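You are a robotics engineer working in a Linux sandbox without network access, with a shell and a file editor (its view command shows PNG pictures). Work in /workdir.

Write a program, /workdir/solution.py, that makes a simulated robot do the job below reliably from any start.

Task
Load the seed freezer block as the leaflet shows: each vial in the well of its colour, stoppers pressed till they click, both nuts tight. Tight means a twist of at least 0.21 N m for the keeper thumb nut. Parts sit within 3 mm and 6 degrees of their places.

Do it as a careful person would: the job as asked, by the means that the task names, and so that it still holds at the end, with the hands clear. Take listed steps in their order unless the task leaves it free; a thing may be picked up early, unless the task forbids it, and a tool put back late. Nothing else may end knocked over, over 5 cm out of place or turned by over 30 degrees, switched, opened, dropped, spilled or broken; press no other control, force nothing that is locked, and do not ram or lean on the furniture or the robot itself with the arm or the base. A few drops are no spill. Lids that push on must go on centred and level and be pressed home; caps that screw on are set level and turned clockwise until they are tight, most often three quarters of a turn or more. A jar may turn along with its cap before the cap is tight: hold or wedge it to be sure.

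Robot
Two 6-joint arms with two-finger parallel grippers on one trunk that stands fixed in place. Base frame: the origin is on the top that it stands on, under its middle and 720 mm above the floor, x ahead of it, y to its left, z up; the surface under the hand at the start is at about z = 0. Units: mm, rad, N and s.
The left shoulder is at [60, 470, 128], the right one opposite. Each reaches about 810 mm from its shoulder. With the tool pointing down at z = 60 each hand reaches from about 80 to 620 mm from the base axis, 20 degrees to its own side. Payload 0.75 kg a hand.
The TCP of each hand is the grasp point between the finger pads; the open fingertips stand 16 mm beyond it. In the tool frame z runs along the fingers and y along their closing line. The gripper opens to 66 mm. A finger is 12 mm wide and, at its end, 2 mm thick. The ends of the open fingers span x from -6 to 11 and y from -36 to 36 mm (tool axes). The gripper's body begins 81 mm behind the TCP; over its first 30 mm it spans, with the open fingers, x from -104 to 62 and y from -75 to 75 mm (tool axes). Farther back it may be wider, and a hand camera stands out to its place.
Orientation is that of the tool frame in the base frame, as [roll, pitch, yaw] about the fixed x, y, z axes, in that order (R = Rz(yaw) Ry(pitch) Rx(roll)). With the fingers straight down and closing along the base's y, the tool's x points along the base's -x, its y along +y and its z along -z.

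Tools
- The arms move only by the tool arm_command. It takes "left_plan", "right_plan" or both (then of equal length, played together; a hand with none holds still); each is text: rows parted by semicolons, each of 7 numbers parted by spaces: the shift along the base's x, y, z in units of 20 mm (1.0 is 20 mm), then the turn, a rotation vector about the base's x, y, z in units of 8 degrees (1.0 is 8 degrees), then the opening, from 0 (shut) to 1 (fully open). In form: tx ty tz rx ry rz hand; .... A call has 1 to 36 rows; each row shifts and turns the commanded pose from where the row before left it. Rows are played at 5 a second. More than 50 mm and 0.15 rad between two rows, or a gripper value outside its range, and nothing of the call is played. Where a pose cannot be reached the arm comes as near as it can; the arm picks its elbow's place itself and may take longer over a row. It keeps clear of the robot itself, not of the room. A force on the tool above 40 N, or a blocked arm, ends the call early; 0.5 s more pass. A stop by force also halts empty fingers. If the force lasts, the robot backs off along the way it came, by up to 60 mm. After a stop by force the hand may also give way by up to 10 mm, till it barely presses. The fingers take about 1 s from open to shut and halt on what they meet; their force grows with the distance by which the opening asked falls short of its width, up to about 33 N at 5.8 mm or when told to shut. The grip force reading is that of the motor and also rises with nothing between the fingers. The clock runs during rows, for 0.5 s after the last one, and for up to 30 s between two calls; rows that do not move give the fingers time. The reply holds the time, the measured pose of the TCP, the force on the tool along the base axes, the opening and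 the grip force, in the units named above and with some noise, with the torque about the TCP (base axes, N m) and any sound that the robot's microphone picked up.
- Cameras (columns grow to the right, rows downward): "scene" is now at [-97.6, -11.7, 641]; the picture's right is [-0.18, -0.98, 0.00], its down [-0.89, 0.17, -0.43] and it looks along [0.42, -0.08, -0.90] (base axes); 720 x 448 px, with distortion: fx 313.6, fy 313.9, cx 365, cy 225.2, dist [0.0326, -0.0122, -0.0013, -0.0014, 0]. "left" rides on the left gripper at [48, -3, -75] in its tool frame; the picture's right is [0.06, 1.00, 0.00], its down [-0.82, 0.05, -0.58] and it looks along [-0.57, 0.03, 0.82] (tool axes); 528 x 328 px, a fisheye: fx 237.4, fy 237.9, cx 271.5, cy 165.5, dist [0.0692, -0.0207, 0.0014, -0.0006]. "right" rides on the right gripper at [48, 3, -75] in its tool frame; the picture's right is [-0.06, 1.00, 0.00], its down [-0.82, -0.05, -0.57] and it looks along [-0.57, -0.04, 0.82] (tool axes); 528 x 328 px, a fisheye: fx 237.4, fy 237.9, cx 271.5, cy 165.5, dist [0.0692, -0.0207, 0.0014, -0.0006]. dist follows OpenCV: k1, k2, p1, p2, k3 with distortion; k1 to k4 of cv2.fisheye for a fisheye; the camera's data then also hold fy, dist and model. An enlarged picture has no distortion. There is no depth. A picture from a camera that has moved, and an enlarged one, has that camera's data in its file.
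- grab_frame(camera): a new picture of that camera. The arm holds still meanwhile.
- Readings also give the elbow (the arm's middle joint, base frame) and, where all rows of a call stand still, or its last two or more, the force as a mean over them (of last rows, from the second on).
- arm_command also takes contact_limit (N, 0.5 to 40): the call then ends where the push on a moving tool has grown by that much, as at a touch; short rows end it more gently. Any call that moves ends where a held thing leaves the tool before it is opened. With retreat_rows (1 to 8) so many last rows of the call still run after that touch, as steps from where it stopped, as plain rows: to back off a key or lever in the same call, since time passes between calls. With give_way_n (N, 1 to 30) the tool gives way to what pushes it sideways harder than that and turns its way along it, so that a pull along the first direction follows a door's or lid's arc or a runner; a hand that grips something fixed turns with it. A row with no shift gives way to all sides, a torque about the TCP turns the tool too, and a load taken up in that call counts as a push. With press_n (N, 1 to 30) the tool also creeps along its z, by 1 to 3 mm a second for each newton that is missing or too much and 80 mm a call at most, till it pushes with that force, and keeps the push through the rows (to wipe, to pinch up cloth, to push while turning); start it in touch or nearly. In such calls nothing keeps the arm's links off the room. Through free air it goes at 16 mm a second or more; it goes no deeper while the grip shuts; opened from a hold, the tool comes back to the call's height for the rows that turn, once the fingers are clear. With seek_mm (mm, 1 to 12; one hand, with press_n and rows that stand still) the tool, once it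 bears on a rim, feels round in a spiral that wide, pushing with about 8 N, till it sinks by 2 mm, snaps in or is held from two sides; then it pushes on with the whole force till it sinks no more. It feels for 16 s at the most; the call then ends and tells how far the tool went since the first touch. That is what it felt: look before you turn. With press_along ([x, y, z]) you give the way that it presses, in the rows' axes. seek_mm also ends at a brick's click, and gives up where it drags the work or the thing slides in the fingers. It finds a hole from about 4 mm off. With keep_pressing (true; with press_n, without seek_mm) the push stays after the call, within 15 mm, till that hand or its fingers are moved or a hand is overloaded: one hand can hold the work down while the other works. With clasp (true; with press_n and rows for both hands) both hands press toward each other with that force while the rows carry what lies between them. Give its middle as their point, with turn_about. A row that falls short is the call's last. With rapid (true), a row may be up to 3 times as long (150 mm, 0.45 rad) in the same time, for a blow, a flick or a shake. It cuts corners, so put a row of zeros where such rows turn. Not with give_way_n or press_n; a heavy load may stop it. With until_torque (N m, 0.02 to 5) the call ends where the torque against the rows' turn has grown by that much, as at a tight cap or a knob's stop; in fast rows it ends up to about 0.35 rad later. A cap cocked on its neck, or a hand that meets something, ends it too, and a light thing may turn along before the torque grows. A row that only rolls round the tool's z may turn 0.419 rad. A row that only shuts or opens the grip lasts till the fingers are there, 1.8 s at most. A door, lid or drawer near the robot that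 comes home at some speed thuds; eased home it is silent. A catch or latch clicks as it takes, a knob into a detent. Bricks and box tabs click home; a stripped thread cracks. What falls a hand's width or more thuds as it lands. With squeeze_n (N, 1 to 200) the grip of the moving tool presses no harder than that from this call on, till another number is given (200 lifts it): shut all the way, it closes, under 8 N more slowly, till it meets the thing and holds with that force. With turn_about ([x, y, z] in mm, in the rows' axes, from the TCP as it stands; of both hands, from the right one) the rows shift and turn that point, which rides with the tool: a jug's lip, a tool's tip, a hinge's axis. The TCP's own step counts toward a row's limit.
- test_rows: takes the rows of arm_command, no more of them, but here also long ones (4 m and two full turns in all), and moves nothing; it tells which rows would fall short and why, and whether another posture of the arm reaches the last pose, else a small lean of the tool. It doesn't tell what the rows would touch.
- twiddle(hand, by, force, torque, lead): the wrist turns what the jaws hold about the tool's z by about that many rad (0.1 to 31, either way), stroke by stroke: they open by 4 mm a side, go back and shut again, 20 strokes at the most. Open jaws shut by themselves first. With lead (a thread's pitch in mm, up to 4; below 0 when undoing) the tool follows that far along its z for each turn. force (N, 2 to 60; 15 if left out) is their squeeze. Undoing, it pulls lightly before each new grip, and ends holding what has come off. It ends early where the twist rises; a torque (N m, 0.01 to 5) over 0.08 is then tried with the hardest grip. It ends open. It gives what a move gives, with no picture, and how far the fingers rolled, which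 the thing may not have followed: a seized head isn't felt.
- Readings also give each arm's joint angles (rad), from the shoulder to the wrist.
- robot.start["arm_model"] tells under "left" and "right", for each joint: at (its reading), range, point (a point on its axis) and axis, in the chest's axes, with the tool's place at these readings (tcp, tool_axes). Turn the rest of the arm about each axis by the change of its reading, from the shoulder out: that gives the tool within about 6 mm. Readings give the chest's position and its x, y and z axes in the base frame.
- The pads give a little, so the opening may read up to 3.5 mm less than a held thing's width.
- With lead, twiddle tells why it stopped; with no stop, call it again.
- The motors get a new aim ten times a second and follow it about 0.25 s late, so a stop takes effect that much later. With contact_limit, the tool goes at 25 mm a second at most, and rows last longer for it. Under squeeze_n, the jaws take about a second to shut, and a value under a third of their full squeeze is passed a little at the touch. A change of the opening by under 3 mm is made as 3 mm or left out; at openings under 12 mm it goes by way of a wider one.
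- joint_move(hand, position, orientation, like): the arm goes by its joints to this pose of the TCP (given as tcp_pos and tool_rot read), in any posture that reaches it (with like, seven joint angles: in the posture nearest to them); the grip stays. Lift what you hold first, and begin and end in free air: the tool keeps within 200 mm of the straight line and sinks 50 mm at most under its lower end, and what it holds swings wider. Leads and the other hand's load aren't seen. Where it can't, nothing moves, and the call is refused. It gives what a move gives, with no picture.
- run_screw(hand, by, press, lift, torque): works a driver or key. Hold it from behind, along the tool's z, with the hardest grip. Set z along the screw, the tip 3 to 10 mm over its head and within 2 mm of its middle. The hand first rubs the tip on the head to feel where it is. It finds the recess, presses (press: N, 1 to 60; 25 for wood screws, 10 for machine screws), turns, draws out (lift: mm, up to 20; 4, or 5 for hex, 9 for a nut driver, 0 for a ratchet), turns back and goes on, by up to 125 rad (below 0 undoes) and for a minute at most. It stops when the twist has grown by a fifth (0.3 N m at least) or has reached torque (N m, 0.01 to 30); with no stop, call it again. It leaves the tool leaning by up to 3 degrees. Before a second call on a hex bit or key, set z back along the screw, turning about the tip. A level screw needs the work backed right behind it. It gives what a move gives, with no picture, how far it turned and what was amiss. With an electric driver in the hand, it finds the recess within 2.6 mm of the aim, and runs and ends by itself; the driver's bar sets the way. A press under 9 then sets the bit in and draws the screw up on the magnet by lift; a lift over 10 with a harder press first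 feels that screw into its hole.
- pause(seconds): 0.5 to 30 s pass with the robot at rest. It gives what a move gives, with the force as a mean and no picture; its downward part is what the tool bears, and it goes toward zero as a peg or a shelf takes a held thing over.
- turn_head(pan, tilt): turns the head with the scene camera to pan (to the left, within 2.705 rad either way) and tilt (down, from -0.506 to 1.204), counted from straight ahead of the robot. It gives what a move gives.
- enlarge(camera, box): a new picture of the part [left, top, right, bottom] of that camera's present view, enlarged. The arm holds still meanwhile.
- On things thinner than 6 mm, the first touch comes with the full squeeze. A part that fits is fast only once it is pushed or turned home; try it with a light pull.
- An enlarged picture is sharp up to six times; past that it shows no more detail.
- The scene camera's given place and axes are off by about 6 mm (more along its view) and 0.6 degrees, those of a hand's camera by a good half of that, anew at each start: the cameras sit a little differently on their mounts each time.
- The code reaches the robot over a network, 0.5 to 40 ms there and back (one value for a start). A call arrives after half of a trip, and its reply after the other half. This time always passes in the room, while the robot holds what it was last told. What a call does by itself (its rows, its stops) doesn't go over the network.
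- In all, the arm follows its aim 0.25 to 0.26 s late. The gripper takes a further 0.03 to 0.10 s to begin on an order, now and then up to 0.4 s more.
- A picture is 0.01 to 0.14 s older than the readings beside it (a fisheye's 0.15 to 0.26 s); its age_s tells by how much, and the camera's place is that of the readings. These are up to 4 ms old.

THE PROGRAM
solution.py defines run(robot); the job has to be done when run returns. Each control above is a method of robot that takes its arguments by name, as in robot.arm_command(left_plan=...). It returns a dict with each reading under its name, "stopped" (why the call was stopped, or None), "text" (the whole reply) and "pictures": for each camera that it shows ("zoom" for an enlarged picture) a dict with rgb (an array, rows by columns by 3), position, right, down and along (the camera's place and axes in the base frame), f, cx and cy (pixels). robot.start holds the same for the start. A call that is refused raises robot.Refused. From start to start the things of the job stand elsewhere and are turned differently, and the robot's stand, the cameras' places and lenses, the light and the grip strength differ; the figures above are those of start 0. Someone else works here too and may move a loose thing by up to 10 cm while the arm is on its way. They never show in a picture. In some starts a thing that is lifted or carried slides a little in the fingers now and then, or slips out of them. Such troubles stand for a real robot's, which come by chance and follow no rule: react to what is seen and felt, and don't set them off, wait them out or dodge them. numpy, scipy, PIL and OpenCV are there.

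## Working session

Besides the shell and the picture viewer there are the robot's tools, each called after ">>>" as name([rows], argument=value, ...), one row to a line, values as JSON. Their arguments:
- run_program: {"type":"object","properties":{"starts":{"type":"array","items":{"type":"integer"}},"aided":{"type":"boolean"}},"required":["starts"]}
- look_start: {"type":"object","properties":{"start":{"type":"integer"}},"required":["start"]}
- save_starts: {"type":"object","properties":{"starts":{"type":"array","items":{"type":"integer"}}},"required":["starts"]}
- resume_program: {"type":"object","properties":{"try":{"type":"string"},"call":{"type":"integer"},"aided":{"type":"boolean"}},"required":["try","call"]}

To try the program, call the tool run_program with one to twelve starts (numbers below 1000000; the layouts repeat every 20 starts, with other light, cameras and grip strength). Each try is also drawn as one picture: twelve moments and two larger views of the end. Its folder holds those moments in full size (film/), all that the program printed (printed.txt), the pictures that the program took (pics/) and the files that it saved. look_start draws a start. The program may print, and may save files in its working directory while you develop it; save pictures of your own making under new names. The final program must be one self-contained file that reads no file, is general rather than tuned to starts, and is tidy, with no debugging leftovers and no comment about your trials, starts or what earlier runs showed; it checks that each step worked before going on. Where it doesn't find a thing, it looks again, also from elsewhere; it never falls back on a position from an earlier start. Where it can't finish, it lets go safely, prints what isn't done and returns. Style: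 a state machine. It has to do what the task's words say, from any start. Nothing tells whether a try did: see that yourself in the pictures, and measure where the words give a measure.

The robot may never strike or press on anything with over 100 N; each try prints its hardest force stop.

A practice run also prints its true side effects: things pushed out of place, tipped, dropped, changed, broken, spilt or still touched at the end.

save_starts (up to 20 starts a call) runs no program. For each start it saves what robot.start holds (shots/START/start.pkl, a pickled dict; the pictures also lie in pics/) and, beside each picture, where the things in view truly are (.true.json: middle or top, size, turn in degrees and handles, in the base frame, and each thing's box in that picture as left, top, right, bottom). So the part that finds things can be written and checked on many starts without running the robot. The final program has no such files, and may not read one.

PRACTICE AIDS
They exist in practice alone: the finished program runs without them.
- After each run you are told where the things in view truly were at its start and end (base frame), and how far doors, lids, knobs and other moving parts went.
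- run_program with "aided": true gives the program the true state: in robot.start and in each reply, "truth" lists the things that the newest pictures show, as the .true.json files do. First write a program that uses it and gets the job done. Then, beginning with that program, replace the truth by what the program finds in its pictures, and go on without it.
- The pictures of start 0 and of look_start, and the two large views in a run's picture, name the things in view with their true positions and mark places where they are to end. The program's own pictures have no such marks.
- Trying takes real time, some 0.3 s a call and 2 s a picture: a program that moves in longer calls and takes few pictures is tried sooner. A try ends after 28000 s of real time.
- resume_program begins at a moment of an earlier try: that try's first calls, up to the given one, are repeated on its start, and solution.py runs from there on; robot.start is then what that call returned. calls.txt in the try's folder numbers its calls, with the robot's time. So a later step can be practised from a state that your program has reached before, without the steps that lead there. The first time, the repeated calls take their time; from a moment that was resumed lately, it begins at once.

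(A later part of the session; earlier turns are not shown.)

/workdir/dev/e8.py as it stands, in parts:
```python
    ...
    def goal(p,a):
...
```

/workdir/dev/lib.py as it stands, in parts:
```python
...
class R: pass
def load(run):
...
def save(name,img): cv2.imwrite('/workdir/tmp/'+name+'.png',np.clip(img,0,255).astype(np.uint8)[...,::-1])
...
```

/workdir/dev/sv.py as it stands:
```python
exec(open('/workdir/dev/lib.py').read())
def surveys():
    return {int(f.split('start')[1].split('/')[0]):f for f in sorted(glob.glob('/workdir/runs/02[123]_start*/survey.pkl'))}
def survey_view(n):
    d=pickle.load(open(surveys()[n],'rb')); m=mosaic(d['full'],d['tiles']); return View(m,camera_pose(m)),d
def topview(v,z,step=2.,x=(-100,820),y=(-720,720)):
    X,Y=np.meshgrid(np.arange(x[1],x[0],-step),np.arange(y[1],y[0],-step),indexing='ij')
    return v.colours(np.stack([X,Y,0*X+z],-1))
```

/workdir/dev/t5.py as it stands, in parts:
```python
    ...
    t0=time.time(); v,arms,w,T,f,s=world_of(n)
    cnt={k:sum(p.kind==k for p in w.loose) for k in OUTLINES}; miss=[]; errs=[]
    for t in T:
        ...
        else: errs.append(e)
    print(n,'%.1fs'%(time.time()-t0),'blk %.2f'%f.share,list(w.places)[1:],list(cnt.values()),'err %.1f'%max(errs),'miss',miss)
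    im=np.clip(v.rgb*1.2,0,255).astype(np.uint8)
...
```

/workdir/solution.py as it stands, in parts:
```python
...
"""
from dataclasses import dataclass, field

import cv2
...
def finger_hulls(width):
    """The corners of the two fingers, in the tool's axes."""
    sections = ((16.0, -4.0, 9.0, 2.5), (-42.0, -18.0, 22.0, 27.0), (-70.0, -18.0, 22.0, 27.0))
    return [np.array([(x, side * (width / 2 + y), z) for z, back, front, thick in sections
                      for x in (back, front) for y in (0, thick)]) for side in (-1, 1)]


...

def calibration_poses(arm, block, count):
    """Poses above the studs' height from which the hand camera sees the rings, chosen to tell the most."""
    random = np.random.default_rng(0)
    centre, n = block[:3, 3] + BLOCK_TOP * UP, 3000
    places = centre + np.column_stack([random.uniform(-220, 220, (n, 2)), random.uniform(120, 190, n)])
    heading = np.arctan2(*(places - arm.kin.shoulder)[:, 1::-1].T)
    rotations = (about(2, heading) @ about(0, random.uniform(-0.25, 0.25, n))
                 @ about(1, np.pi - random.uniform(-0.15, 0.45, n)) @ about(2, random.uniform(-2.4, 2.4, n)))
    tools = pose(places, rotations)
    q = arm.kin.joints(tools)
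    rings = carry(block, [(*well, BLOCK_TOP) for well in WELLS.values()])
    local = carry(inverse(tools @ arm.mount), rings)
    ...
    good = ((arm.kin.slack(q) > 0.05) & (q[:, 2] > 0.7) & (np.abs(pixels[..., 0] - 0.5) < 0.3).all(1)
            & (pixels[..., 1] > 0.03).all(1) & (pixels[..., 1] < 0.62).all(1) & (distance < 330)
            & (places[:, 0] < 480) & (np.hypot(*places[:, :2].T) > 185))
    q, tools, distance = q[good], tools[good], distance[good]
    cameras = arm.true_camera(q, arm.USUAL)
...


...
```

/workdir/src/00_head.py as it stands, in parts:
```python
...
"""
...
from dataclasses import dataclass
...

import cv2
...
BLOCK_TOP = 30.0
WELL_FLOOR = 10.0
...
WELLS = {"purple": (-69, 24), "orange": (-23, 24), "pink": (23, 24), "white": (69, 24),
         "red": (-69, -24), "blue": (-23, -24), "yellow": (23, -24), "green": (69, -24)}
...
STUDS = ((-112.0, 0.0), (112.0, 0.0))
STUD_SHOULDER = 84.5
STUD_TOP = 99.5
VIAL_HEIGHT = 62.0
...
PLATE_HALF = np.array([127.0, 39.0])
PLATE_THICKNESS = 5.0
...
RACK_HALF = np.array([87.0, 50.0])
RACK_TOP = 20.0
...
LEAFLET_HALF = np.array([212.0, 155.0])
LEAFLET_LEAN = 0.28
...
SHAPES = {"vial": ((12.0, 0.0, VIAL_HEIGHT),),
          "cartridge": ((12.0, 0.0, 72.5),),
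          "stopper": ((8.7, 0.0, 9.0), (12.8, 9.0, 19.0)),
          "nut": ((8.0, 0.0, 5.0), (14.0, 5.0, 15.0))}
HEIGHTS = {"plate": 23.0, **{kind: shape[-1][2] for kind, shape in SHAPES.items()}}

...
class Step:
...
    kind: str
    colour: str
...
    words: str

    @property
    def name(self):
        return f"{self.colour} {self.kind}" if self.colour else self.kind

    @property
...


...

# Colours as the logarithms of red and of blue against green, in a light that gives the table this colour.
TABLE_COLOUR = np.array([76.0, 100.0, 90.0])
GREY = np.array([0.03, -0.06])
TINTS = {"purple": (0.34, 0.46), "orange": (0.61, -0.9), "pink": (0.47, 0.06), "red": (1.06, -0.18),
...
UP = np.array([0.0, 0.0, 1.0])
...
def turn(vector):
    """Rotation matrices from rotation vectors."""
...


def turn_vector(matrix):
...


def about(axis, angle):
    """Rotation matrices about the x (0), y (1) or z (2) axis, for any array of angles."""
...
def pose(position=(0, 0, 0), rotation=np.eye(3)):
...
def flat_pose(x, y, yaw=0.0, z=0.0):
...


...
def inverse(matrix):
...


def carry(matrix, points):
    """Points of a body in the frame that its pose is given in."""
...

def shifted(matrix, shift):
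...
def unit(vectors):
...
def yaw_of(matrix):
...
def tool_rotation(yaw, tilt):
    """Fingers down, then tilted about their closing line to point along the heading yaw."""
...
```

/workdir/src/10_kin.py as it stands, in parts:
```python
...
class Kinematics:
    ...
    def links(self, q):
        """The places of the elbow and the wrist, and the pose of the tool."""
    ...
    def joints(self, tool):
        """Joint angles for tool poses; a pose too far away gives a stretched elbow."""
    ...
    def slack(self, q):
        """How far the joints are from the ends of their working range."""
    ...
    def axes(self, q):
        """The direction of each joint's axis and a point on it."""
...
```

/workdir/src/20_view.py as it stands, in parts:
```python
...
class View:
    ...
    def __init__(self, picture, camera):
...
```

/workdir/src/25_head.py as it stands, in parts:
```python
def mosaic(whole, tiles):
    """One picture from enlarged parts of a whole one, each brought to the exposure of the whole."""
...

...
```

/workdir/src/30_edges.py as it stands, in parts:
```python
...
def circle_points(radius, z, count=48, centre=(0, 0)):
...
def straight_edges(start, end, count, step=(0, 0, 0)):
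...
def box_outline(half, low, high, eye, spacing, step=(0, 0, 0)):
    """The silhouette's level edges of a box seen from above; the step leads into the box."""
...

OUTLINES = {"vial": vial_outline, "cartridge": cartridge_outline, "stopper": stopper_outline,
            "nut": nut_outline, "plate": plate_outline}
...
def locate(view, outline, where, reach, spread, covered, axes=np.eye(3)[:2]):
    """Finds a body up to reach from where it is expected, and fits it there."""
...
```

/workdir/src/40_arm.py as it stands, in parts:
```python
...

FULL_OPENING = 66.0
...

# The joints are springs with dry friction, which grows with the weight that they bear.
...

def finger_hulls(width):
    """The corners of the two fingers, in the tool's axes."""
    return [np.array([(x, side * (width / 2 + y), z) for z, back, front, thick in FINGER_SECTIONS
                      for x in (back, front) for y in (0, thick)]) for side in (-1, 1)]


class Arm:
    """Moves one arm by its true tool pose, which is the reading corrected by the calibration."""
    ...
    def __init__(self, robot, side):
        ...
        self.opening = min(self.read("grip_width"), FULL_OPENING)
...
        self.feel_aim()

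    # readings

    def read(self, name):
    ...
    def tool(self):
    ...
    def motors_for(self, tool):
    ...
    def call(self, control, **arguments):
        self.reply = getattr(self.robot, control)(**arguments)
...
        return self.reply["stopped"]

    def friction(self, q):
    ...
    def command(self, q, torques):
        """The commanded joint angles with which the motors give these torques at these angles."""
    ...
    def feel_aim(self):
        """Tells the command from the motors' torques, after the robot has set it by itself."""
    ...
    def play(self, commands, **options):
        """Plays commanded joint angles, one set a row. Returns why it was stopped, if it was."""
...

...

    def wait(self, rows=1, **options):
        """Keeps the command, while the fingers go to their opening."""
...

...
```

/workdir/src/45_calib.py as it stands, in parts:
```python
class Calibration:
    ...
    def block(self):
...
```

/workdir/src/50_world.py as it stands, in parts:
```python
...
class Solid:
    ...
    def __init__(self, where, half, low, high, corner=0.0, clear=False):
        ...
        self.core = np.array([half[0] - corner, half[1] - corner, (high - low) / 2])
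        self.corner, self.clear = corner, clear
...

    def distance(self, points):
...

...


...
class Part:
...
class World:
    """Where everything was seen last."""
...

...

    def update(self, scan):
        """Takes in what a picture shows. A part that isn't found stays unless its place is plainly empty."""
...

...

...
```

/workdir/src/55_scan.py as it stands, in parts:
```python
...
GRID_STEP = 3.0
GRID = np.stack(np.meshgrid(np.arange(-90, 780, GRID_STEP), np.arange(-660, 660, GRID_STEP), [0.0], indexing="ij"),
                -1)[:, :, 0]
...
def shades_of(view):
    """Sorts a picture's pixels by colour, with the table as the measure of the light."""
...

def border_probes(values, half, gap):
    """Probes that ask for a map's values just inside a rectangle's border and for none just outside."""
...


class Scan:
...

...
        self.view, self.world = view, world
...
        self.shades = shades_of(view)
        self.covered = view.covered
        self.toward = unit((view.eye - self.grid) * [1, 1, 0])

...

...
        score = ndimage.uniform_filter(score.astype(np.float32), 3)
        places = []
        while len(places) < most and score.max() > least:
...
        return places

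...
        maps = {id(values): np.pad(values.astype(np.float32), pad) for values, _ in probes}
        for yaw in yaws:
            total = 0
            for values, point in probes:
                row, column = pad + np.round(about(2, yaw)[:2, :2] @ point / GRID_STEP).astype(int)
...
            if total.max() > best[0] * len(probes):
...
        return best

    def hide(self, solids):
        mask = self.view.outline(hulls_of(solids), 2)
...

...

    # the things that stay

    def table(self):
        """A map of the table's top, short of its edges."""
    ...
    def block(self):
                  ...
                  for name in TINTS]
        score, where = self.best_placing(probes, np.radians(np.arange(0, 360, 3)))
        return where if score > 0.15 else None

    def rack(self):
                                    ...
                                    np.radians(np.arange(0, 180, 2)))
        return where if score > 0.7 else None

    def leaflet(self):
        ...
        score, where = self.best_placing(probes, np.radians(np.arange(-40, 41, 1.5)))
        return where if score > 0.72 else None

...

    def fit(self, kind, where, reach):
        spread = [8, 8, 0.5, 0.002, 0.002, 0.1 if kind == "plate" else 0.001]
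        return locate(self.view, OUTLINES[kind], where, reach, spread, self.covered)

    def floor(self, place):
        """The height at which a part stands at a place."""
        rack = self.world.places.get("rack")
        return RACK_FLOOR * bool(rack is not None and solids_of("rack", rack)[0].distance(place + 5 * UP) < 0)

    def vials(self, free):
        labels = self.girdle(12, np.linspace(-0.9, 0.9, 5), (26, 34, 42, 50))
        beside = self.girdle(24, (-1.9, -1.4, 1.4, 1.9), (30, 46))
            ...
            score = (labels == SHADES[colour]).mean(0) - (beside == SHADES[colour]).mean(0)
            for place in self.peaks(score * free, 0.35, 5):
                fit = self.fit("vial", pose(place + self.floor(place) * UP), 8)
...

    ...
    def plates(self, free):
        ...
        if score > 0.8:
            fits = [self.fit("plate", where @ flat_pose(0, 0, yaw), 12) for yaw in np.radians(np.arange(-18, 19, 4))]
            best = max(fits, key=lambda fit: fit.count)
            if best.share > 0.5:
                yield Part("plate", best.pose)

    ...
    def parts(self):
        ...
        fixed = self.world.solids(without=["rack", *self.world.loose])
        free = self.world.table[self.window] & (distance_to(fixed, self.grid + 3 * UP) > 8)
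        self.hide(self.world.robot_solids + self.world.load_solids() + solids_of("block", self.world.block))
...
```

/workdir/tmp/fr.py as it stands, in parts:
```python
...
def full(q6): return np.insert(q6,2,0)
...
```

```bash
cd /workdir
python3 - <<'E'
import re
# ---- head
p='src/25_head.py'; s=open(p).read()
s=s.lstrip('\n')
s+='''

def survey_picture(robot, pan):
    """A sharp picture of the table from the scene camera."""
    robot.turn_head(pan=pan, tilt=1.0)
    whole = robot.grab_frame(camera="scene")["pictures"]["scene"]
    boxes = [[left, top, left + 200, top + 125] for top in (60, 178, 296) for left in (75, 265, 455)]
    return mosaic(whole, [robot.enlarge(camera="scene", box=box)["pictures"]["zoom"] for box in boxes])


'''
open(p,'w').write(s)
p='src/20_view.py'; s=open(p).read().rstrip('\n')+'\n\n\n'; open(p,'w').write(s)

# ---- world
p='src/50_world.py'; s=open(p).read()
s=s.replace('''        self.corner, self.clear = corner, clear
''','''        self.corner, self.clear = corner, clear
        extent = np.abs(self.pose[:3, :3]) @ (self.core + [corner, corner, 0])
        self.bounds = self.pose[:3, 3] - extent, self.pose[:3, 3] + extent
''')
s=s.replace('''def distance_to(solids, points):
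    points = np.asarray(points, float)
    return np.min([np.full(points.shape[:-1], np.inf)] + [solid.distance(points) for solid in solids], 0)
''','''def distance_to(solids, points, most=20.0):
    """How far points are from the nearest solid, up to some distance."""
    flat = np.reshape(points, (-1, 3))
    x, y, z = flat.T.copy()
    distances = np.full(len(flat), most, float)
    for solid in solids:
        low, high = solid.bounds[0] - most, solid.bounds[1] + most
        near = np.flatnonzero((z < high[2]) & (x > low[0]) & (x < high[0]) & (y > low[1]) & (y < high[1]))
        distances[near] = np.minimum(distances[near], solid.distance(flat[near]))
    return distances.reshape(np.shape(points)[:-1])
''')
s=s.replace('''    def update(self, scan):''','''    def nearest(self, name, place):
        """The loose parts of a name, the nearest first."""
        return sorted((part for part in self.loose if part.name == name), key=lambda part: np.linalg.norm(part.middle - place))

    def update(self, scan):''')
open(p,'w').write(s)

# ---- scan with a window
p='src/55_scan.py'; s=open(p).read()
a=s.index('def peaks('); b=s.index('def border_probes')
s=s[:a]+s[b:]
s=s.replace('''    def __init__(self, view, world):
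        self.view, self.world = view, world
''','''    def __init__(self, view, world, centre=(0, 0), reach=2000):
        self.view, self.world = view, world
        middle = (np.asarray(centre[:2]) - GRID[0, 0, :2]) / GRID_STEP
        self.window = tuple(slice(max(0, int(m - reach / GRID_STEP)), int(m + reach / GRID_STEP) + 1) for m in middle)
        self.grid = GRID[self.window]
''')
h,t=s.split('        self.shades = shades_of(view)\n')
t=re.sub(r'\bGRID\b','self.grid',t).replace('best_placing(','self.best_placing(').replace('peaks(','self.peaks(')
t=t.replace('''    def hide(self''','''    def peaks(self, score, least, most):
        """The places of the highest peaks of a map."""
        score = ndimage.uniform_filter(score.astype(np.float32), 3)
        places = []
        while len(places) < most and score.max() > least:
            places.append(self.grid[np.unravel_index(score.argmax(), score.shape)])
            score[np.linalg.norm(self.grid - places[-1], axis=-1) < 18] = 0
        return places

    def best_placing(self, probes, yaws):
        """The flat pose at which probes, each a map and a point of the body, have their highest mean."""
        best, pad, (rows, columns) = (-np.inf, None), 80, self.grid.shape[:2]
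        maps = {id(values): np.pad(values.astype(np.float32), pad) for values, _ in probes}
        for yaw in yaws:
            total = 0
            for values, point in probes:
                row, column = pad + np.round(about(2, yaw)[:2, :2] @ point / GRID_STEP).astype(int)
                total = total + maps[id(values)][row:row + rows, column:column + columns]
            if total.max() > best[0] * len(probes):
                place = self.grid[np.unravel_index(total.argmax(), total.shape)]
                best = total.max() / len(probes), flat_pose(*place[:2], yaw)
        return best

    def hide(self''')
t=t.replace('free = self.world.table &','free = self.world.table[self.window] &')
s=h+'        self.shades = shades_of(view)\n'+t
open(p,'w').write(s)

# ---- arm: keep the sounds, pressing
p='src/40_arm.py'; s=open(p).read()
s=s.replace('''        self.reply = getattr(self.robot, control)(**arguments)
''','''        self.reply = getattr(self.robot, control)(**arguments)
        self.sounds += str(self.reply.get("heard") or "")
''')
s=s.replace('''        self.feel_aim()

    # readings''','''        self.sounds = ""
        self.feel_aim()

    # readings''')
s=s.replace('''    def wait(self''','''    def press(self, tool, force):
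        """Bears down with a force, from a pose in touch. The joints' friction is taken to resist it."""
        q = self.motors_for(tool)
        torques = self.kin.torques(q, tool[:3, 3], -force * UP)
        return self.play([self.command(q, torques + self.friction(q) * np.tanh(torques / self.friction(q) / 2))] * 3)

    def wait(self''')
open(p,'w').write(s)

# calibration poses go to the planner
p='src/45_calib.py'; s=open(p).read()
a=s.index('def calibration_poses'); cp=s[a:]
open(p,'w').write(s[:a].rstrip('\n')+'\n')
open('tmp/cp.txt','w').write(cp)
E
cat > src/60_plan.py <<'E'


# ---------------------------------------------------------------- planning

@dataclass(frozen=True)
class Grip:
    height: float       # of the part's point that comes between the pads
    depth: float        # of that point beyond the TCP
    width: float        # what the fingers read when they hold the part
    opening: float      # on the way in


GRIPS = {"vial": Grip(46, 6, 22.6, 42), "cartridge": Grip(54, 6, 22.6, 42), "stopper": Grip(14, 8.5, 23.6, 42),
         "nut": Grip(11, 10.5, 26.2, 44), "plate": Grip(17, 9, 13.0, 34)}
PLAY = 12.0             # by so much the fingers open to let go
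CARRY_HEIGHT = 125.0    # of a part's underside
TILTS = (0.0, 0.15, -0.15, 0.3, -0.3, 0.42, -0.42, 0.52, -0.52, 0.62, -0.62, 0.72)
CLOCKWISE = -np.arange(48) * np.pi / 24
LEAST_ELBOW = 0.55
TOO_COSTLY = 60.0


def grip_pose(kind, tilt):
    """The pose of the tool in the axes of a part that it grips."""
    grip, rotation = GRIPS[kind], tool_rotation(0.0, tilt)
    return pose(grip.height * UP - rotation @ [2.5, 0, grip.depth], rotation)


def lattice(*ticks):
    return np.stack(np.meshgrid(*ticks), -1).reshape(-1, len(ticks))


BODY_POINTS = np.vstack([lattice(np.linspace(-104, 62, 10), np.linspace(-75, 75, 9), [-81.0]),
                         lattice(np.linspace(-104, 62, 7), np.linspace(-75, 75, 6), [-120.0]),
                         lattice(np.linspace(30, 70, 4), np.linspace(-22, 22, 4), [-60.0])])


def finger_points(width):
    z, back, front, thick = FINGER_SECTIONS[::-1].T
    return np.vstack([lattice(np.linspace(np.interp(at, z, back), np.interp(at, z, front), 4),
                              np.outer((-1, 1), width / 2 + np.array([0, np.interp(at, z, thick)])).ravel(), [at])
                      for at in (16, 9, 2, -6, -14, -22, -31, -42, -56)])


def part_points(kind):
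    """Points on the outside of a part."""
    if kind == "plate":
        return lattice(np.linspace(-1, 1, 22) * PLATE_HALF[0], np.linspace(-1, 1, 7) * PLATE_HALF[1], [0.0])
    return np.vstack([circle_points(radius, z, 8) for radius, *ends in SHAPES[kind] for z in ends])


def clearance(arm, tools, width, solids, load=np.zeros((0, 3))):
    """The room that is left around the hand, its load and the forearm, beyond what they may be off."""
    points = np.vstack([BODY_POINTS, finger_points(width), load])
    placed = carry(tools, points)
    room = distance_to(solids, placed, 40) - 1.5 - 0.04 * np.linalg.norm(points, axis=1)
    over_table = placed[..., :len(BODY_POINTS), 2] - 7
    elbow, wrist, _ = arm.kin.links(arm.kin.joints(tools))
    forearm = wrist[..., None, :] + np.linspace(0, 0.8, 6)[:, None] * (elbow - wrist)[..., None, :]
    return np.concatenate([room, over_table, distance_to(solids, forearm, 80) - 45], -1).min(-1)


def wrist_of(arm, tools):
    """The wrist's place as seen from the shoulder."""
    return tools[..., :3, 3] - arm.kin.hand * tools[..., :3, 2] - arm.kin.shoulder


def raised(arm, tools, rise):
    """Poses straight above others, or nearer to the shoulder where the arm is too short for that."""
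    tools = shifted(tools, np.multiply.outer(rise, UP))
    wrist, kin = wrist_of(arm, tools), arm.kin
    longest = kin.upper ** 2 + kin.fore ** 2 + 2 * kin.upper * kin.fore * np.cos(LEAST_ELBOW)
    excess = np.hypot(wrist[..., 0], wrist[..., 1]) - np.sqrt(np.maximum(longest - wrist[..., 2] ** 2, 0))
    return shifted(tools, -unit(wrist * [1, 1, 0]) * np.maximum(excess, 0)[..., None])


def strain(arm, tools):
    """The cost of the postures for some poses; a stretched arm is hard to aim."""
    q = arm.kin.joints(tools)
    cost = (np.maximum(1.0 - q[..., 2], 0) / 0.22) ** 2 + (q[..., 3] / 0.7) ** 2 + 0.03 * q[..., 5] ** 2
    return np.where((arm.kin.slack(q) > 0.08) & (q[..., 2] > LEAST_ELBOW), cost, np.inf)


def ways_in(arm, kind, where, grip, width, solids):
    """The poses of a tool with some grip on a part, turned step by step about the part's axis, and their costs."""
    tools = where @ pose(rotation=about(2, CLOCKWISE[::24] if kind == "plate" else CLOCKWISE)) @ grip
    costs = strain(arm, tools)
    fit = np.isfinite(costs)
    if fit.any():
        rises = (CARRY_HEIGHT - where[2, 3]) * np.array([0, 0.1, 0.25, 0.5, 1])
        way = raised(arm, tools[fit][:, None], rises)
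        reached = arm.kin.slack(arm.kin.joints(way)).min(1) > 0.03
        costs[fit] += np.where(reached, 4 * np.exp(-clearance(arm, way, width, solids).min(1) / 2.5), np.inf)
    return tools, costs


def ways_to_take(arm, part, grip, world):
    return ways_in(arm, part.kind, part.pose, grip, GRIPS[part.kind].opening, world.solids(without=[part]))


def ways_to_put(arm, part, where, grip, world):
    """As ways_in. A nut over the block must have room for its first turn as well."""
    tools, costs = ways_in(arm, part.kind, where, grip, GRIPS[part.kind].width + PLAY, world.solids(without=[part]))
    if part.kind == "nut" and where[2, 3] > BLOCK_TOP:
        costs = costs + 0.2 * np.max([np.roll(costs, -k) for k in range(8)], 0)
    return tools, costs


@dataclass
class Plan:
    """How one hand moves a part: to its seat, or to a spot on the table within the other hand's reach."""
    cost: float
    hand: "Hand"
    part: Part
    grip: np.ndarray
    spot: np.ndarray = None


def plan_move(hands, part, target, world):
    """The cheapest way for one hand to take a part and put it at a pose."""
    best = Plan(np.inf, None, part, None)
    for tilt in TILTS:
        grip = grip_pose(part.kind, tilt)
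        for hand in hands:
            cost = (tilt / 0.35) ** 2
            if cost < best.cost:
                cost += ways_to_take(hand, part, grip, world)[1].min()
            if cost < best.cost:
                cost += ways_to_put(hand, part, target, grip, world)[1].min()
            if cost < best.cost:
                best = Plan(cost, hand, part, grip)
    return best


def free_spots(part, world, ranking):
    """Flat poses with room for a part, in the order of a ranking of places, and well apart."""
    places = GRID[::8, ::8][ndimage.binary_erosion(world.table, iterations=25)[::8, ::8]]
    solids, given = world.solids(without=[part]), []
    yaws = np.arange(8) * np.pi / 8 if part.kind == "plate" else np.zeros(1)
    for place in places[np.argsort(ranking(places))]:
        if all(np.linalg.norm(place - other) > 40 for other in given):
            spots = pose(place, about(2, yaws))
            roomy = spots[distance_to(solids, carry(spots, part_points(part.kind)), 40).min(1) > 32]
            given += [place] * bool(len(roomy))
            yield from roomy


def plan_step(hands, part, seat, world):
    """The plan for bringing a part to its seat, or the first half of it if the hands must share the way."""
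    best = plan_move(hands, part, seat, world)
    if best.cost < 9:
        return best
    giver, taker = sorted(hands, key=lambda hand: np.linalg.norm(part.middle - hand.kin.shoulder)
                          - np.linalg.norm(seat[:3, 3] - hand.kin.shoulder))

    def farther_shoulder(places):
        return np.max([np.linalg.norm(places - hand.kin.shoulder, axis=1) for hand in hands], 0)

    for spot in islice(free_spots(part, world, farther_shoulder), 14 if part.kind == "plate" else 4):
        first = plan_move([giver], part, spot, world)
        if first.cost + 3 < best.cost:
            with moved(part, spot):
                cost = first.cost + 3 + plan_move([taker], part, seat, world).cost
            if cost < best.cost:
                best = Plan(cost, giver, part, first.grip, spot)
    return best


@contextmanager
def moved(part, where):
    """Supposes a part to be elsewhere for a while."""
    real, part.pose = part.pose, where
    yield
    part.pose = real


def plan_stroke(hands, nut, world):
    """The hand and the first pose for the longest clockwise turn of a nut on its stud."""
    best = (-np.inf, None, None)
    for hand in hands:
        for tilt in TILTS:
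            grip = grip_pose("nut", tilt)
            tools, costs = ways_in(hand, "nut", nut, grip, GRIPS["nut"].width + PLAY, world.solids())
            lengths = np.cumprod([np.roll(costs < 6, -k) for k in range(len(costs))], 0).sum(0)
            merits = np.where(lengths > 3, np.log(lengths + 1) - abs(tilt) - 0.08 * np.minimum(costs, 6), -np.inf)
            if merits.max() > best[0]:
                best = merits.max(), hand, tools[merits.argmax()]
    return best[1:]


def sweep(arm, start, goal):
    """Poses from one pose to another, with the wrist going round the shoulder. What is upright stays so."""
    (first, last), ends = arm.kin.joints(np.array([start, goal])), wrist_of(arm, np.array([start, goal]))
    spin = last[0] - first[0] - last[5] + first[5]
    rest = turn_vector(about(2, -spin) @ goal[:3, :3] @ start[:3, :3].T)
    radii = np.hypot(ends[:, 0], ends[:, 1])
    length = np.linalg.norm([radii.max() * (last[0] - first[0]), radii[1] - radii[0], ends[1, 2] - ends[0, 2]])
    count = int(max(length / 27, (abs(spin) + np.linalg.norm(rest)) / 0.1)) + 3
    share = 0.5 - 0.5 * np.cos(np.pi * np.arange(count + 1) / count)
    waist, radius, height = (a + share * (b - a) for a, b in ((first[0], last[0]), radii, ends[:, 2]))
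    rotations = about(2, share * spin) @ turn(share[:, None] * rest) @ start[:3, :3]
    wrists = arm.kin.shoulder + np.column_stack([radius * np.cos(waist), radius * np.sin(waist), height])
    return pose(wrists + arm.kin.hand * rotations[..., 2], rotations)


def route(arm, goal, width, solids, load):
    """A sweep to the goal, drawn in and lifted as far as needed to keep clear of things; None if none does."""
    plain = sweep(arm, arm.tool(), goal)
    bump = np.minimum(1.5 * np.sin(np.linspace(0, np.pi, len(plain))), 1)
    inward = -unit(wrist_of(arm, plain) * [1, 1, 0]) * bump[:, None]
    ends = clearance(arm, plain[[0, -1]], width, solids, load)
    wanted = np.minimum(8, np.where(np.arange(len(plain)) < len(plain) / 2, ends[0], ends[1]) - 1 + 9 * bump)
    best = (-5, None)
    for pull, rise in sorted(lattice([0, 30, 70, 120, 180, 250], [0, 25, 60]), key=sum):
        tools = raised(arm, shifted(plain, pull * inward), rise * bump)
        q = arm.kin.joints(tools)
        if arm.kin.slack(q[2:]).min() > -0.1 and np.abs(np.diff(q, axis=0)).max() < 1:
            spare = (clearance(arm, tools, width, solids, load) - wanted).min()
            if spare >= 0:
                return tools[1:]
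            if spare > best[0]:
                best = spare, tools[1:]
    return best[1]


E
python3 - <<'E'
cp=open('/workdir/tmp/cp.txt').read()
cp=cp.replace('def calibration_poses(arm, block, count):','def calibration_poses(arm, world, count):').replace("    random = np.random.default_rng(0)\n","    random, block = np.random.default_rng(0), world.block\n")
cp=cp.replace(''' & (distance < 330)
            & (places[:, 0] < 480) & (np.hypot(*places[:, :2].T) > 185))
''',''' & (distance < 330))
    good[good] = clearance(arm, tools[good], FULL_OPENING, world.solids()) > 25
''')
open('/workdir/src/60_plan.py','a').write(cp.rstrip('\n')+'\n')
p='/workdir/src/40_arm.py'; s=open(p).read()
s=s.replace('''def finger_hulls(width):
    """The corners of the two fingers, in the tool's axes."""
    sections = ((16.0, -4.0, 9.0, 2.5), (-42.0, -18.0, 22.0, 27.0), (-70.0, -18.0, 22.0, 27.0))
''','''def finger_hulls(width):
    """The corners of the two fingers, in the tool's axes."""
''').replace("thick in sections","thick in FINGER_SECTIONS").replace('''FULL_OPENING = 66.0
''','''FULL_OPENING = 66.0
# Cuts through a finger, in the tool's axes: z, least x, greatest x, thickness.
FINGER_SECTIONS = np.array([(16.0, -4.0, 9.0, 2.5), (-42.0, -18.0, 22.0, 27.0), (-70.0, -18.0, 22.0, 27.0)])
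''')
open(p,'w').write(s)
p='/workdir/src/00_head.py'; s=open(p).read()
s=s.replace("from dataclasses import dataclass, field\n","from contextlib import contextmanager\nfrom dataclasses import dataclass\nfrom itertools import islice\n")
s=s.replace('''# Colours as the''','''

@dataclass(frozen=True, eq=False)
class Step:
    """A part and its seat on the block."""
    kind: str
    colour: str
    place: tuple        # in the block's axes
    height: float       # of the part's underside when it has been set in
    entry: float        # the height at which it begins to go in
    words: str

    @property
    def name(self):
        return f"{self.colour} {self.kind}" if self.colour else self.kind

    @property
    def seat(self):
        return pose((*self.place, self.height))


NUT_SEATED = STUD_SHOULDER + PLATE_THICKNESS
STEPS = ([Step("vial", colour, well, WELL_FLOOR, BLOCK_TOP, f"the {colour} vial") if colour in COLOURS
          else Step("cartridge", None, well, WELL_FLOOR, BLOCK_TOP, "the cartridge") for colour, well in WELLS.items()]
         + [Step("stopper", None, WELLS[colour], 64.3, WELL_FLOOR + VIAL_HEIGHT, f"the {colour} vial's stopper")
            for colour in COLOURS]
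         + [Step("plate", None, (0, 0), STUD_SHOULDER, STUD_TOP, "the keeper plate")]
         + [Step("nut", None, stud, 94.7, STUD_TOP, f"the {which} nut") for which, stud in zip(("first", "second"), STUDS)])

# Colours as the''')
s=s.replace('''STUDS = ((''','''COLOURS = [colour for colour in WELLS if colour != "white"]
STUDS = ((''')
open(p,'w').write(s)
E
cat > dev/t8.py <<'E'
exec(open('/workdir/dev/sv.py').read())
import time
def load_world(n):
    d=pickle.load(open('/workdir/shots/%d/start.pkl'%(n%20),'rb')); r=R(); r.start=d; arms=[Arm(r,s) for s in('left','right')]; w=World(arms)
    w.table,w.places,L=pickle.load(open('/workdir/tmp/world_%d.pkl'%n,'rb')); w.loose=[Part(k,flat_pose(*P[:2,3],yaw_of(P),P[2,3]),c) for k,P,c in L]; return arms,w
def tilt_of(g): return np.arctan2(g[0,2],-g[2,2])
def info(a,tools,costs,width,solids):
    T=tools[costs.argmin()]; q=a.kin.joints(T); return T,'c%.1f e%.2f cl%.0f'%(costs.min(),q[2],clearance(a,T[None],width,solids)[0])
if __name__=='__main__':
  for n in [int(a) for a in sys.argv[1:]] or sorted(surveys()):
    arms,w=load_world(n); t0=time.time(); out=[]; steps=list(STEPS)
    print('==',n,'calib',[len(calibration_poses(a,w,8)) for a in arms])
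    while steps:
        st=steps[0]; seat=w.block@st.seat; part=w.nearest(st.name,seat[:3,3])[0]; pl=plan_step(arms,part,seat,w)
        if pl.hand is None: print('  NO PLAN',st.words,part.middle); w.loose.remove(part); steps.pop(0); continue
        a=pl.hand; tgt=seat if pl.spot is None else pl.spot; so=w.solids(without=[part]); g=GRIPS[part.kind]
        T1,i1=info(a,*ways_to_take(a,part,pl.grip,w),g.opening,so); T2,i2=info(a,*ways_to_put(a,part,tgt,pl.grip,w),g.width+PLAY,so)
        H1=raised(a,T1,CARRY_HEIGHT-part.pose[2,3]); H2=raised(a,T2,CARRY_HEIGHT-tgt[2,3]); a.tool=lambda H1=H1:H1
        rt=route(a,H2,g.width,so,carry(inverse(pl.grip),part_points(part.kind)))
        if pl.cost>7 or pl.spot is not None or rt is None: print('  %-28s %s %.1f tilt %.2f take %s put %s'%(st.words,a.side,pl.cost,tilt_of(pl.grip),i1,i2),part.middle[:2].round(),'' if pl.spot is None else 'RELAY %s'%pl.spot[:2,3],'NO ROUTE' if rt is None else '')
        if pl.spot is not None: part.pose=pl.spot; continue
        if st.kind=='nut':
            h,T=plan_stroke(arms,seat,w); G=inverse(seat)@T; tools,c=ways_in(h,'nut',seat,G,38,w.solids()); print('  stroke',h.side,'tilt %.2f'%np.arccos(-T[2,2]),'len %.1f'%(np.cumprod(c<6).sum()*.131))
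        w.loose.remove(part); w.seated.append(Part(st.kind,st.seat,st.colour)); steps.pop(0)
    print('  %.0fs'%(time.time()-t0))
E
python3 dev/t5.py 1 4 && python3 dev/t8.py 0 1 2 4
```

```text
1 3.2s blk 0.95 ['rack', 'leaflet'] [7, 1, 7, 2, 1] err 3.5 miss []
4 2.8s blk 0.98 ['rack', 'leaflet'] [7, 1, 8, 2, 1] err 2.0 miss []
== 0 calib [8, 8]
  the first nut                left 4.8 tilt 0.42 take c0.2 e0.91 cl20 put c0.0 e1.64 cl15 [540.  74.] RELAY [150. -12.] 
  stroke right tilt 0.00 len 5.5
  stroke left tilt 0.00 len 5.6
  3s
== 1 calib [8, 8]
  stroke left tilt 0.00 len 5.6
  stroke right tilt 0.00 len 5.5
  2s
== 2 calib [8, 8]
  the keeper plate             right 3.1 tilt 0.00 take c0.0 e1.16 cl31 put c0.0 e1.29 cl31 [ 485. -216.] RELAY [174. -12.] 
  stroke left tilt 0.30 len 2.6
  stroke left tilt 0.00 len 5.6
  3s
== 4 calib [8, 8]
  the keeper plate             right 3.1 tilt 0.00 take c0.0 e1.06 cl31 put c0.0 e1.29 cl29 [ 558. -352.] RELAY [174. -12.] 
  the first nut                left 30.4 tilt 0.62 take c26.5 e0.77 cl-4 put c0.8 e1.23 cl5 [548.  52.]  
  stroke left tilt 0.42 len 2.0
  stroke left tilt 0.00 len 5.6
  3s
```

```bash
cd /workdir && python3 dev/t8.py 3 5 6 7 8 9 30 31 32 33 34 35 36 37 38 39 | grep -v "len 5"; python3 - <<'E'
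exec(open('/workdir/dev/sv.py').read())
v,d=survey_view(4); im=topview(v,0,.5,(440,700),(-120,280)); v2,_=survey_view(4)
save('a',im*1.3)
import pickle
t,pl,L=pickle.load(open('/workdir/tmp/world_4.pkl','rb')); print(pl['leaflet'][:2,3],yaw_of(pl['leaflet']),[(k,P[:2,3]) for k,P,c in L if P[0,3]>480])
E
```

```text
== 3 calib [8, 8]
  2s
== 5 calib [8, 8]
  the second nut               left 3.2 tilt 0.00 take c0.0 e1.96 cl27 put c0.0 e1.13 cl31 [370. 382.] RELAY [198. -12.] 
  3s
== 6 calib [8, 8]
  the second nut               left 3.2 tilt 0.00 take c0.0 e2.13 cl15 put c0.0 e1.13 cl31 [310. 352.] RELAY [198. -12.] 
  3s
== 7 calib [8, 8]
  the cartridge                left 4.1 tilt 0.00 take c0.0 e2.13 cl30 put c0.0 e1.21 cl31 [177. 239.] RELAY [198.  12.] 
  the second nut               left 3.9 tilt 0.00 take c0.0 e1.64 cl31 put c0.0 e1.26 cl31 [454. 402.] RELAY [198.  12.] 
  4s
== 8 calib [8, 8]
  2s
== 9 calib [8, 8]
  stroke right tilt 0.15 len 2.8
  2s
== 30 calib [8, 8]
  the red vial                 left 3.2 tilt 0.00 take c0.0 e2.33 cl31 put c0.0 e1.09 cl31 [ 92. 270.] RELAY [198. -12.] 
  3s
== 31 calib [8, 8]
  3s
== 32 calib [8, 8]
  the second nut               left 4.0 tilt -0.15 take c0.6 e0.87 cl10 put c0.0 e1.00 cl29 [535. 151.] RELAY [150. -12.] 
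  3s
== 33 calib [8, 8]
  3s
== 34 calib [8, 8]
  stroke right tilt 0.42 len 1.8
  2s
== 35 calib [8, 8]
  the green vial               left 4.5 tilt 0.00 take c0.0 e1.45 cl31 put c0.0 e1.28 cl31 [471. 330.] RELAY [150.  12.] 
  stroke right tilt 0.62 len 1.8
  3s
== 36 calib [8, 8]
  2s
== 37 calib [8, 8]
  2s
== 38 calib [8, 8]
  the second nut               left 8.1 tilt 0.52 take c4.7 e2.50 cl-0 put c1.2 e0.92 cl6 [198. 460.]  
  2s
== 39 calib [8, 8]
  2s
[621.  60.] -0.06981317007977318 [('vial', array([568.98, 223.29])), ('vial', array([489.9 , 253.04])), ('vial', array([559.97, 122.17])), ('plate', array([ 557.81, -351.66])), ('cartridge', array([573.42, 282.24])), ('stopper', array([550.31, -86.9 ])), ('nut', array([548.35,  51.97])), ('stopper', array([603.94, 253.23]))]
```

View /workdir/tmp/a.png

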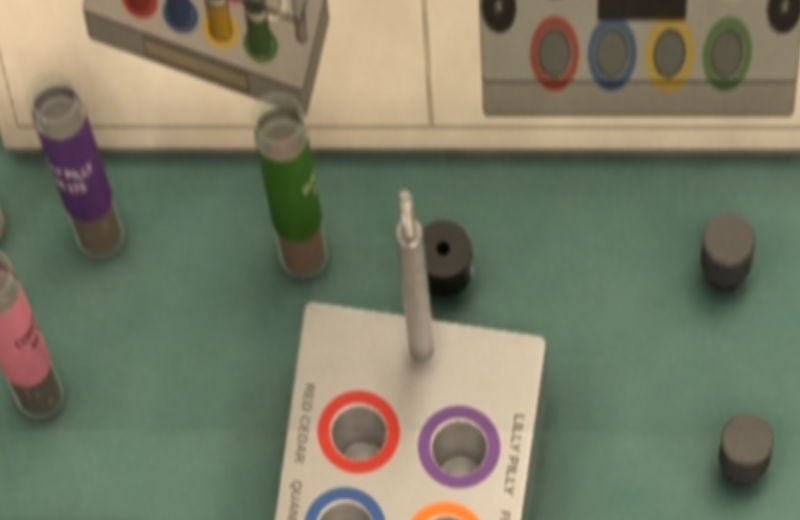

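```bash
cd /workdir && python3 - <<'E'
p='src/30_edges.py'; s=open(p).read()
s=s.replace('''OUTLINES = {"vial"''','''def rack_outline(eye):
    return box_outline(RACK_HALF, 0, RACK_TOP, eye, 4.0, unit(np.array([1, 0.4, 0])))


def leaflet_outline(eye):
    left, right = np.outer((1, -1), (0, LEAFLET_HALF[0], 0))
    slope, paper = about(1, LEAFLET_LEAN) @ (60 * UP), unit(np.array([1, 0.7, 0.7]))
    return np.vstack([straight_edges(left, right, 80, paper), straight_edges(right, right + slope, 16, paper),
                      straight_edges(left + slope, left, 16, paper)])


OUTLINES = {"rack": rack_outline, "leaflet": leaflet_outline, "vial"''').replace('''"leaflet": leaflet_outline, "vial": vial_outline, "cartridge": cartridge_outline, "stopper": stopper_outline,
            "nut"''','''"leaflet": leaflet_outline, "vial": vial_outline, "cartridge": cartridge_outline,
            "stopper": stopper_outline, "nut"''')
open(p,'w').write(s)
p='src/55_scan.py'; s=open(p).read()
s=s.replace("return where if score > 0.7 else None","return self.fit_long(\"rack\", where, 6).pose if score > 0.7 else None")
s=s.replace("return where if score > 0.72 else None","return self.fit_long(\"leaflet\", where, 6).pose if score > 0.72 else None")
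s=s.replace('''            fits = [self.fit("plate", where @ flat_pose(0, 0, yaw), 12) for yaw in np.radians(np.arange(-18, 19, 4))]
            best = max(fits, key=lambda fit: fit.count)
            if best.share > 0.5:
                yield Part("plate", best.pose)''','''            fit = self.fit_long("plate", where, 18)
            if fit.share > 0.5:
                yield Part("plate", fit.pose)''')
a=s.index('    def fit(self'); b=s.index('    def floor(self')
s=s[:a]+s[b:]
s=s.replace('''    # the things that stay
''','''    def fit(self, kind, where, reach):
        spread = [8, 8, 0.5, 0.002, 0.002, 0.001 if kind in SHAPES else 0.1]
        return locate(self.view, OUTLINES[kind], where, reach, spread, self.covered)

    def fit_long(self, kind, where, degrees):
        """Fits a thing that may also be turned by so many degrees."""
        yaws = np.radians(np.arange(-degrees, degrees + 1, 3))
        return max((self.fit(kind, where @ flat_pose(0, 0, yaw), 12) for yaw in yaws), key=lambda fit: fit.count)

    # the things that stay
''')
open(p,'w').write(s)
p='dev/t5.py'; s=open(p).read()
s=s.replace("for k in OUTLINES","for k in HEIGHTS").replace("list(w.places)[1:]","[(w.places[k][:2,3].round(),round(np.degrees(yaw_of(w.places[k])),1)) for k in list(w.places)[1:]]")
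open(p,'w').write(s)
E
python3 dev/t5.py | sed 's/array//g; s/np.float64//g'
```

```text
0 3.3s blk 1.00 [(([361., 186.]), (89.7)), (([633., -44.]), (3.8))] [1, 7, 1, 7, 2] err 3.6 miss []
1 3.2s blk 0.95 [(([261., 284.]), (89.8)), (([519.,  56.]), (-2.9))] [1, 7, 1, 7, 2] err 3.5 miss []
2 2.8s blk 0.99 [(([359., 336.]), (90.1)), (([622.,   5.]), (-0.5))] [1, 7, 1, 7, 2] err 1.9 miss []
3 3.1s blk 1.00 [(([309., 233.]), (90.3)), (([584., -36.]), (-3.1))] [1, 7, 1, 7, 2] err 1.9 miss []
4 2.9s blk 0.98 [(([360., 286.]), (89.9)), (([613.,  59.]), (0.3))] [1, 7, 1, 8, 2] err 2.0 miss []
5 2.9s blk 1.00 [(([363., 237.]), (89.6)), (([626., -24.]), (3.1))] [1, 7, 1, 7, 2] err 4.7 miss []
6 3.0s blk 1.00 [(([359., 236.]), (90.2)), (([607.,  30.]), (5.6))] [1, 7, 1, 7, 2] err 2.8 miss []
7 2.9s blk 1.00 [(([359., 253.]), (90.5)), (([618., -36.]), (5.7))] [1, 7, 1, 7, 2] err 1.8 miss []
8 2.9s blk 1.00 [(([360., 237.]), (90.0)), (([635., -82.]), (-0.8))] [1, 7, 1, 7, 2] err 2.1 miss []
9 2.9s blk 1.00 [(([361., 386.]), (90.0)), (([635., 204.]), (1.3))] [1, 7, 1, 7, 2] err 1.8 miss []
30 3.1s blk 1.00 [(([260., 186.]), (89.8)), (([530., -76.]), (0.4))] [1, 7, 1, 7, 2] err 1.9 miss []
31 2.9s blk 1.00 [(([436., 224.]), (100.1)), (([594., -16.]), (1.8))] [1, 7, 1, 7, 2] err 1.7 miss []
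32 3.1s blk 1.00 [(([360., 236.]), (90.1)), (([610.,  37.]), (-1.5))] [1, 7, 1, 7, 2] err 1.8 miss []
33 3.0s blk 1.00 [(([311., 283.]), (90.0)), (([573.,  87.]), (4.0))] [1, 7, 1, 7, 2] err 2.0 miss []
34 2.9s blk 0.99 [(([309., 283.]), (90.1)), (([587.,  90.]), (0.4))] [1, 7, 1, 7, 2] err 1.5 miss []
35 3.4s blk 0.98 [(([308., 284.]), (90.2)), (([589.,  26.]), (-0.8))] [1, 7, 1, 7, 2] err 3.0 miss []
36 3.4s blk 0.92 [(([311., 236.]), (89.7)), (([554.,  88.]), (4.5))] [1, 7, 1, 7, 2] err 4.0 miss []
37 2.9s blk 1.00 [(([311., 336.]), (89.8)), (([590.,  28.]), (-1.2))] [1, 7, 1, 7, 2] err 2.3 miss []
38 2.9s blk 1.00 [(([258., 293.]), (90.4)), (([536., -22.]), (-0.9))] [1, 7, 1, 7, 2] err 4.2 miss []
39 2.8s blk 1.00 [(([310., 383.]), (90.0)), (([595., 107.]), (-1.0))] [1, 7, 1, 7, 2] err 1.6 miss []
```

```bash
cd /workdir && cat > dev/t9.py <<'E'
exec(open('/workdir/dev/t8.py').read().split("if __name__")[0])
arms,w=load_world(4); nut=w.nearest('nut',(548,52,0))[0]; w.loose=[nut]
for stage in (0,15,16):
    w.seated=[Part(s.kind,s.seat,s.colour) for s in STEPS[:stage]]; print('stage',stage)
    for a in arms:
      for tilt in (.3,.42,.52,.62,.72,-.42,-.52,-.62):
        tools,c=ways_to_take(a,nut,grip_pose('nut',tilt),w)
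        if not np.isfinite(c.min()): continue
        T=tools[c.argmin()]; way=raised(a,T[None],125*np.array([0,.1,.25,.5,1])); pts=np.vstack([BODY_POINTS,finger_points(44)]); P=carry(way,pts)
        so=w.solids(without=[nut]); D=np.array([s.distance(P) for s in so]); i=np.unravel_index(D.argmin(),D.shape)
        print(' ',a.side,tilt,'%.1f'%c.min(),'yaw %.0f'%np.degrees(CLOCKWISE[c.argmin()]),a.kin.joints(T),'d %.1f'%D.min(),so[i[0]].pose[:3,3].round(),i[1],pts[i[2]].round())
E
python3 dev/t9.py
```

```text
stage 0
  left 0.42 15.6 yaw -45 [-0.7   1.07  0.74 -0.05  0.91  0.11] d 2.0 [486.  60.  57.] 0 [ 25. -38. -81.]
  left 0.52 5.3 yaw -38 [-0.72  1.    0.91  0.05  0.72 -0.09] d 3.2 [375.  76.  15.] 0 [ 18. -41. -22.]
  left 0.62 14.4 yaw -82 [-0.56  1.09  0.77 -0.58  0.94  1.14] d 0.6 [375.  76.  15.] 0 [ 18. -41. -22.]
  left 0.72 16.5 yaw -82 [-0.54  1.07  0.86 -0.74  0.87  1.3 ] d 0.2 [375.  76.  15.] 0 [ 18. -41. -22.]
  left -0.42 9.2 yaw -255 [-0.62  1.14  0.62 -0.3   1.07 -2.35] d 3.6 [486.  60.  57.] 0 [  9.  49. -56.]
  left -0.52 8.2 yaw -195 [-0.79  1.04  0.85  0.35  0.83  2.43] d 3.3 [486.  60.  57.] 0 [-12.   0. -81.]
  left -0.62 14.7 yaw -262 [-0.56  1.09  0.79 -0.59  0.93 -1.98] d 0.5 [375.  76.  15.] 0 [-13.  41. -22.]
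  right 0.72 66.2 yaw -307 [ 0.8   1.21  0.58  0.13  0.64 -0.2 ] d -3.4 [375.  76.  15.] 0 [ 18.  41. -22.]
stage 15
  left 0.42 24.1 yaw -7 [-0.79  1.15  0.59  0.29  1.08 -0.75] d 0.8 [486.  60.  57.] 0 [ 25.   0. -81.]
  left 0.52 10.1 yaw -82 [-0.59  1.14  0.64 -0.45  1.05  1.02] d 2.1 [375.  76.  15.] 0 [ 18. -41. -22.]
  left 0.62 14.4 yaw -82 [-0.56  1.09  0.77 -0.58  0.94  1.14] d 0.6 [375.  76.  15.] 0 [ 18. -41. -22.]
  left 0.72 16.5 yaw -82 [-0.54  1.07  0.86 -0.74  0.87  1.3 ] d 0.2 [375.  76.  15.] 0 [ 18. -41. -22.]
  left -0.42 32.5 yaw -255 [-0.62  1.14  0.62 -0.3   1.07 -2.35] d 1.1 [447.  90.  78.] 0 [-30.  75. -81.]
  left -0.52 10.7 yaw -262 [-0.58  1.12  0.68 -0.45  1.03 -2.11] d 1.7 [375.  76.  15.] 0 [-13.  41. -22.]
  left -0.62 14.7 yaw -262 [-0.56  1.09  0.79 -0.59  0.93 -1.98] d 0.5 [375.  76.  15.] 0 [-13.  41. -22.]
  right 0.72 250.4 yaw -315 [ 0.83  1.2   0.59 -0.05  0.63  0.07] d -4.8 [486.  60.  57.] 0 [ -5.  49. -56.]
stage 16
  left 0.42 48.1 yaw -7 [-0.79  1.15  0.59  0.29  1.08 -0.75] d -0.8 [375.  76.  87.] 0 [ 25. -38. -81.]
  left 0.52 70.5 yaw -75 [-0.6   1.09  0.74 -0.41  0.95  0.88] d -1.2 [375.  76.  87.] 0 [  7. -75. -81.]
  left 0.62 26.5 yaw -82 [-0.56  1.09  0.77 -0.58  0.94  1.14] d -0.4 [375.  76.  87.] 2 [ -5. -49. -42.]
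  left 0.72 68.5 yaw -75 [-0.56  1.02  0.96 -0.73  0.73  1.19] d -2.5 [375.  76.  87.] 1 [-18. -49. -56.]
  left -0.42 62.5 yaw -255 [-0.62  1.14  0.62 -0.3   1.07 -2.35] d -2.3 [375.  76.  87.] 2 [ -5.  49. -42.]
  left -0.52 29.3 yaw -262 [-0.58  1.12  0.68 -0.45  1.03 -2.11] d 0.2 [375.  76.  87.] 1 [  9.  49. -56.]
  left -0.62 83.0 yaw -255 [-0.58  1.04  0.89 -0.56  0.81 -2.1 ] d -1.7 [375.  76.  15.] 0 [-13.  41. -22.]
  right 0.72 250.4 yaw -315 [ 0.83  1.2   0.59 -0.05  0.63  0.07] d -4.8 [486.  60.  57.] 0 [ -5.  49. -56.]
```

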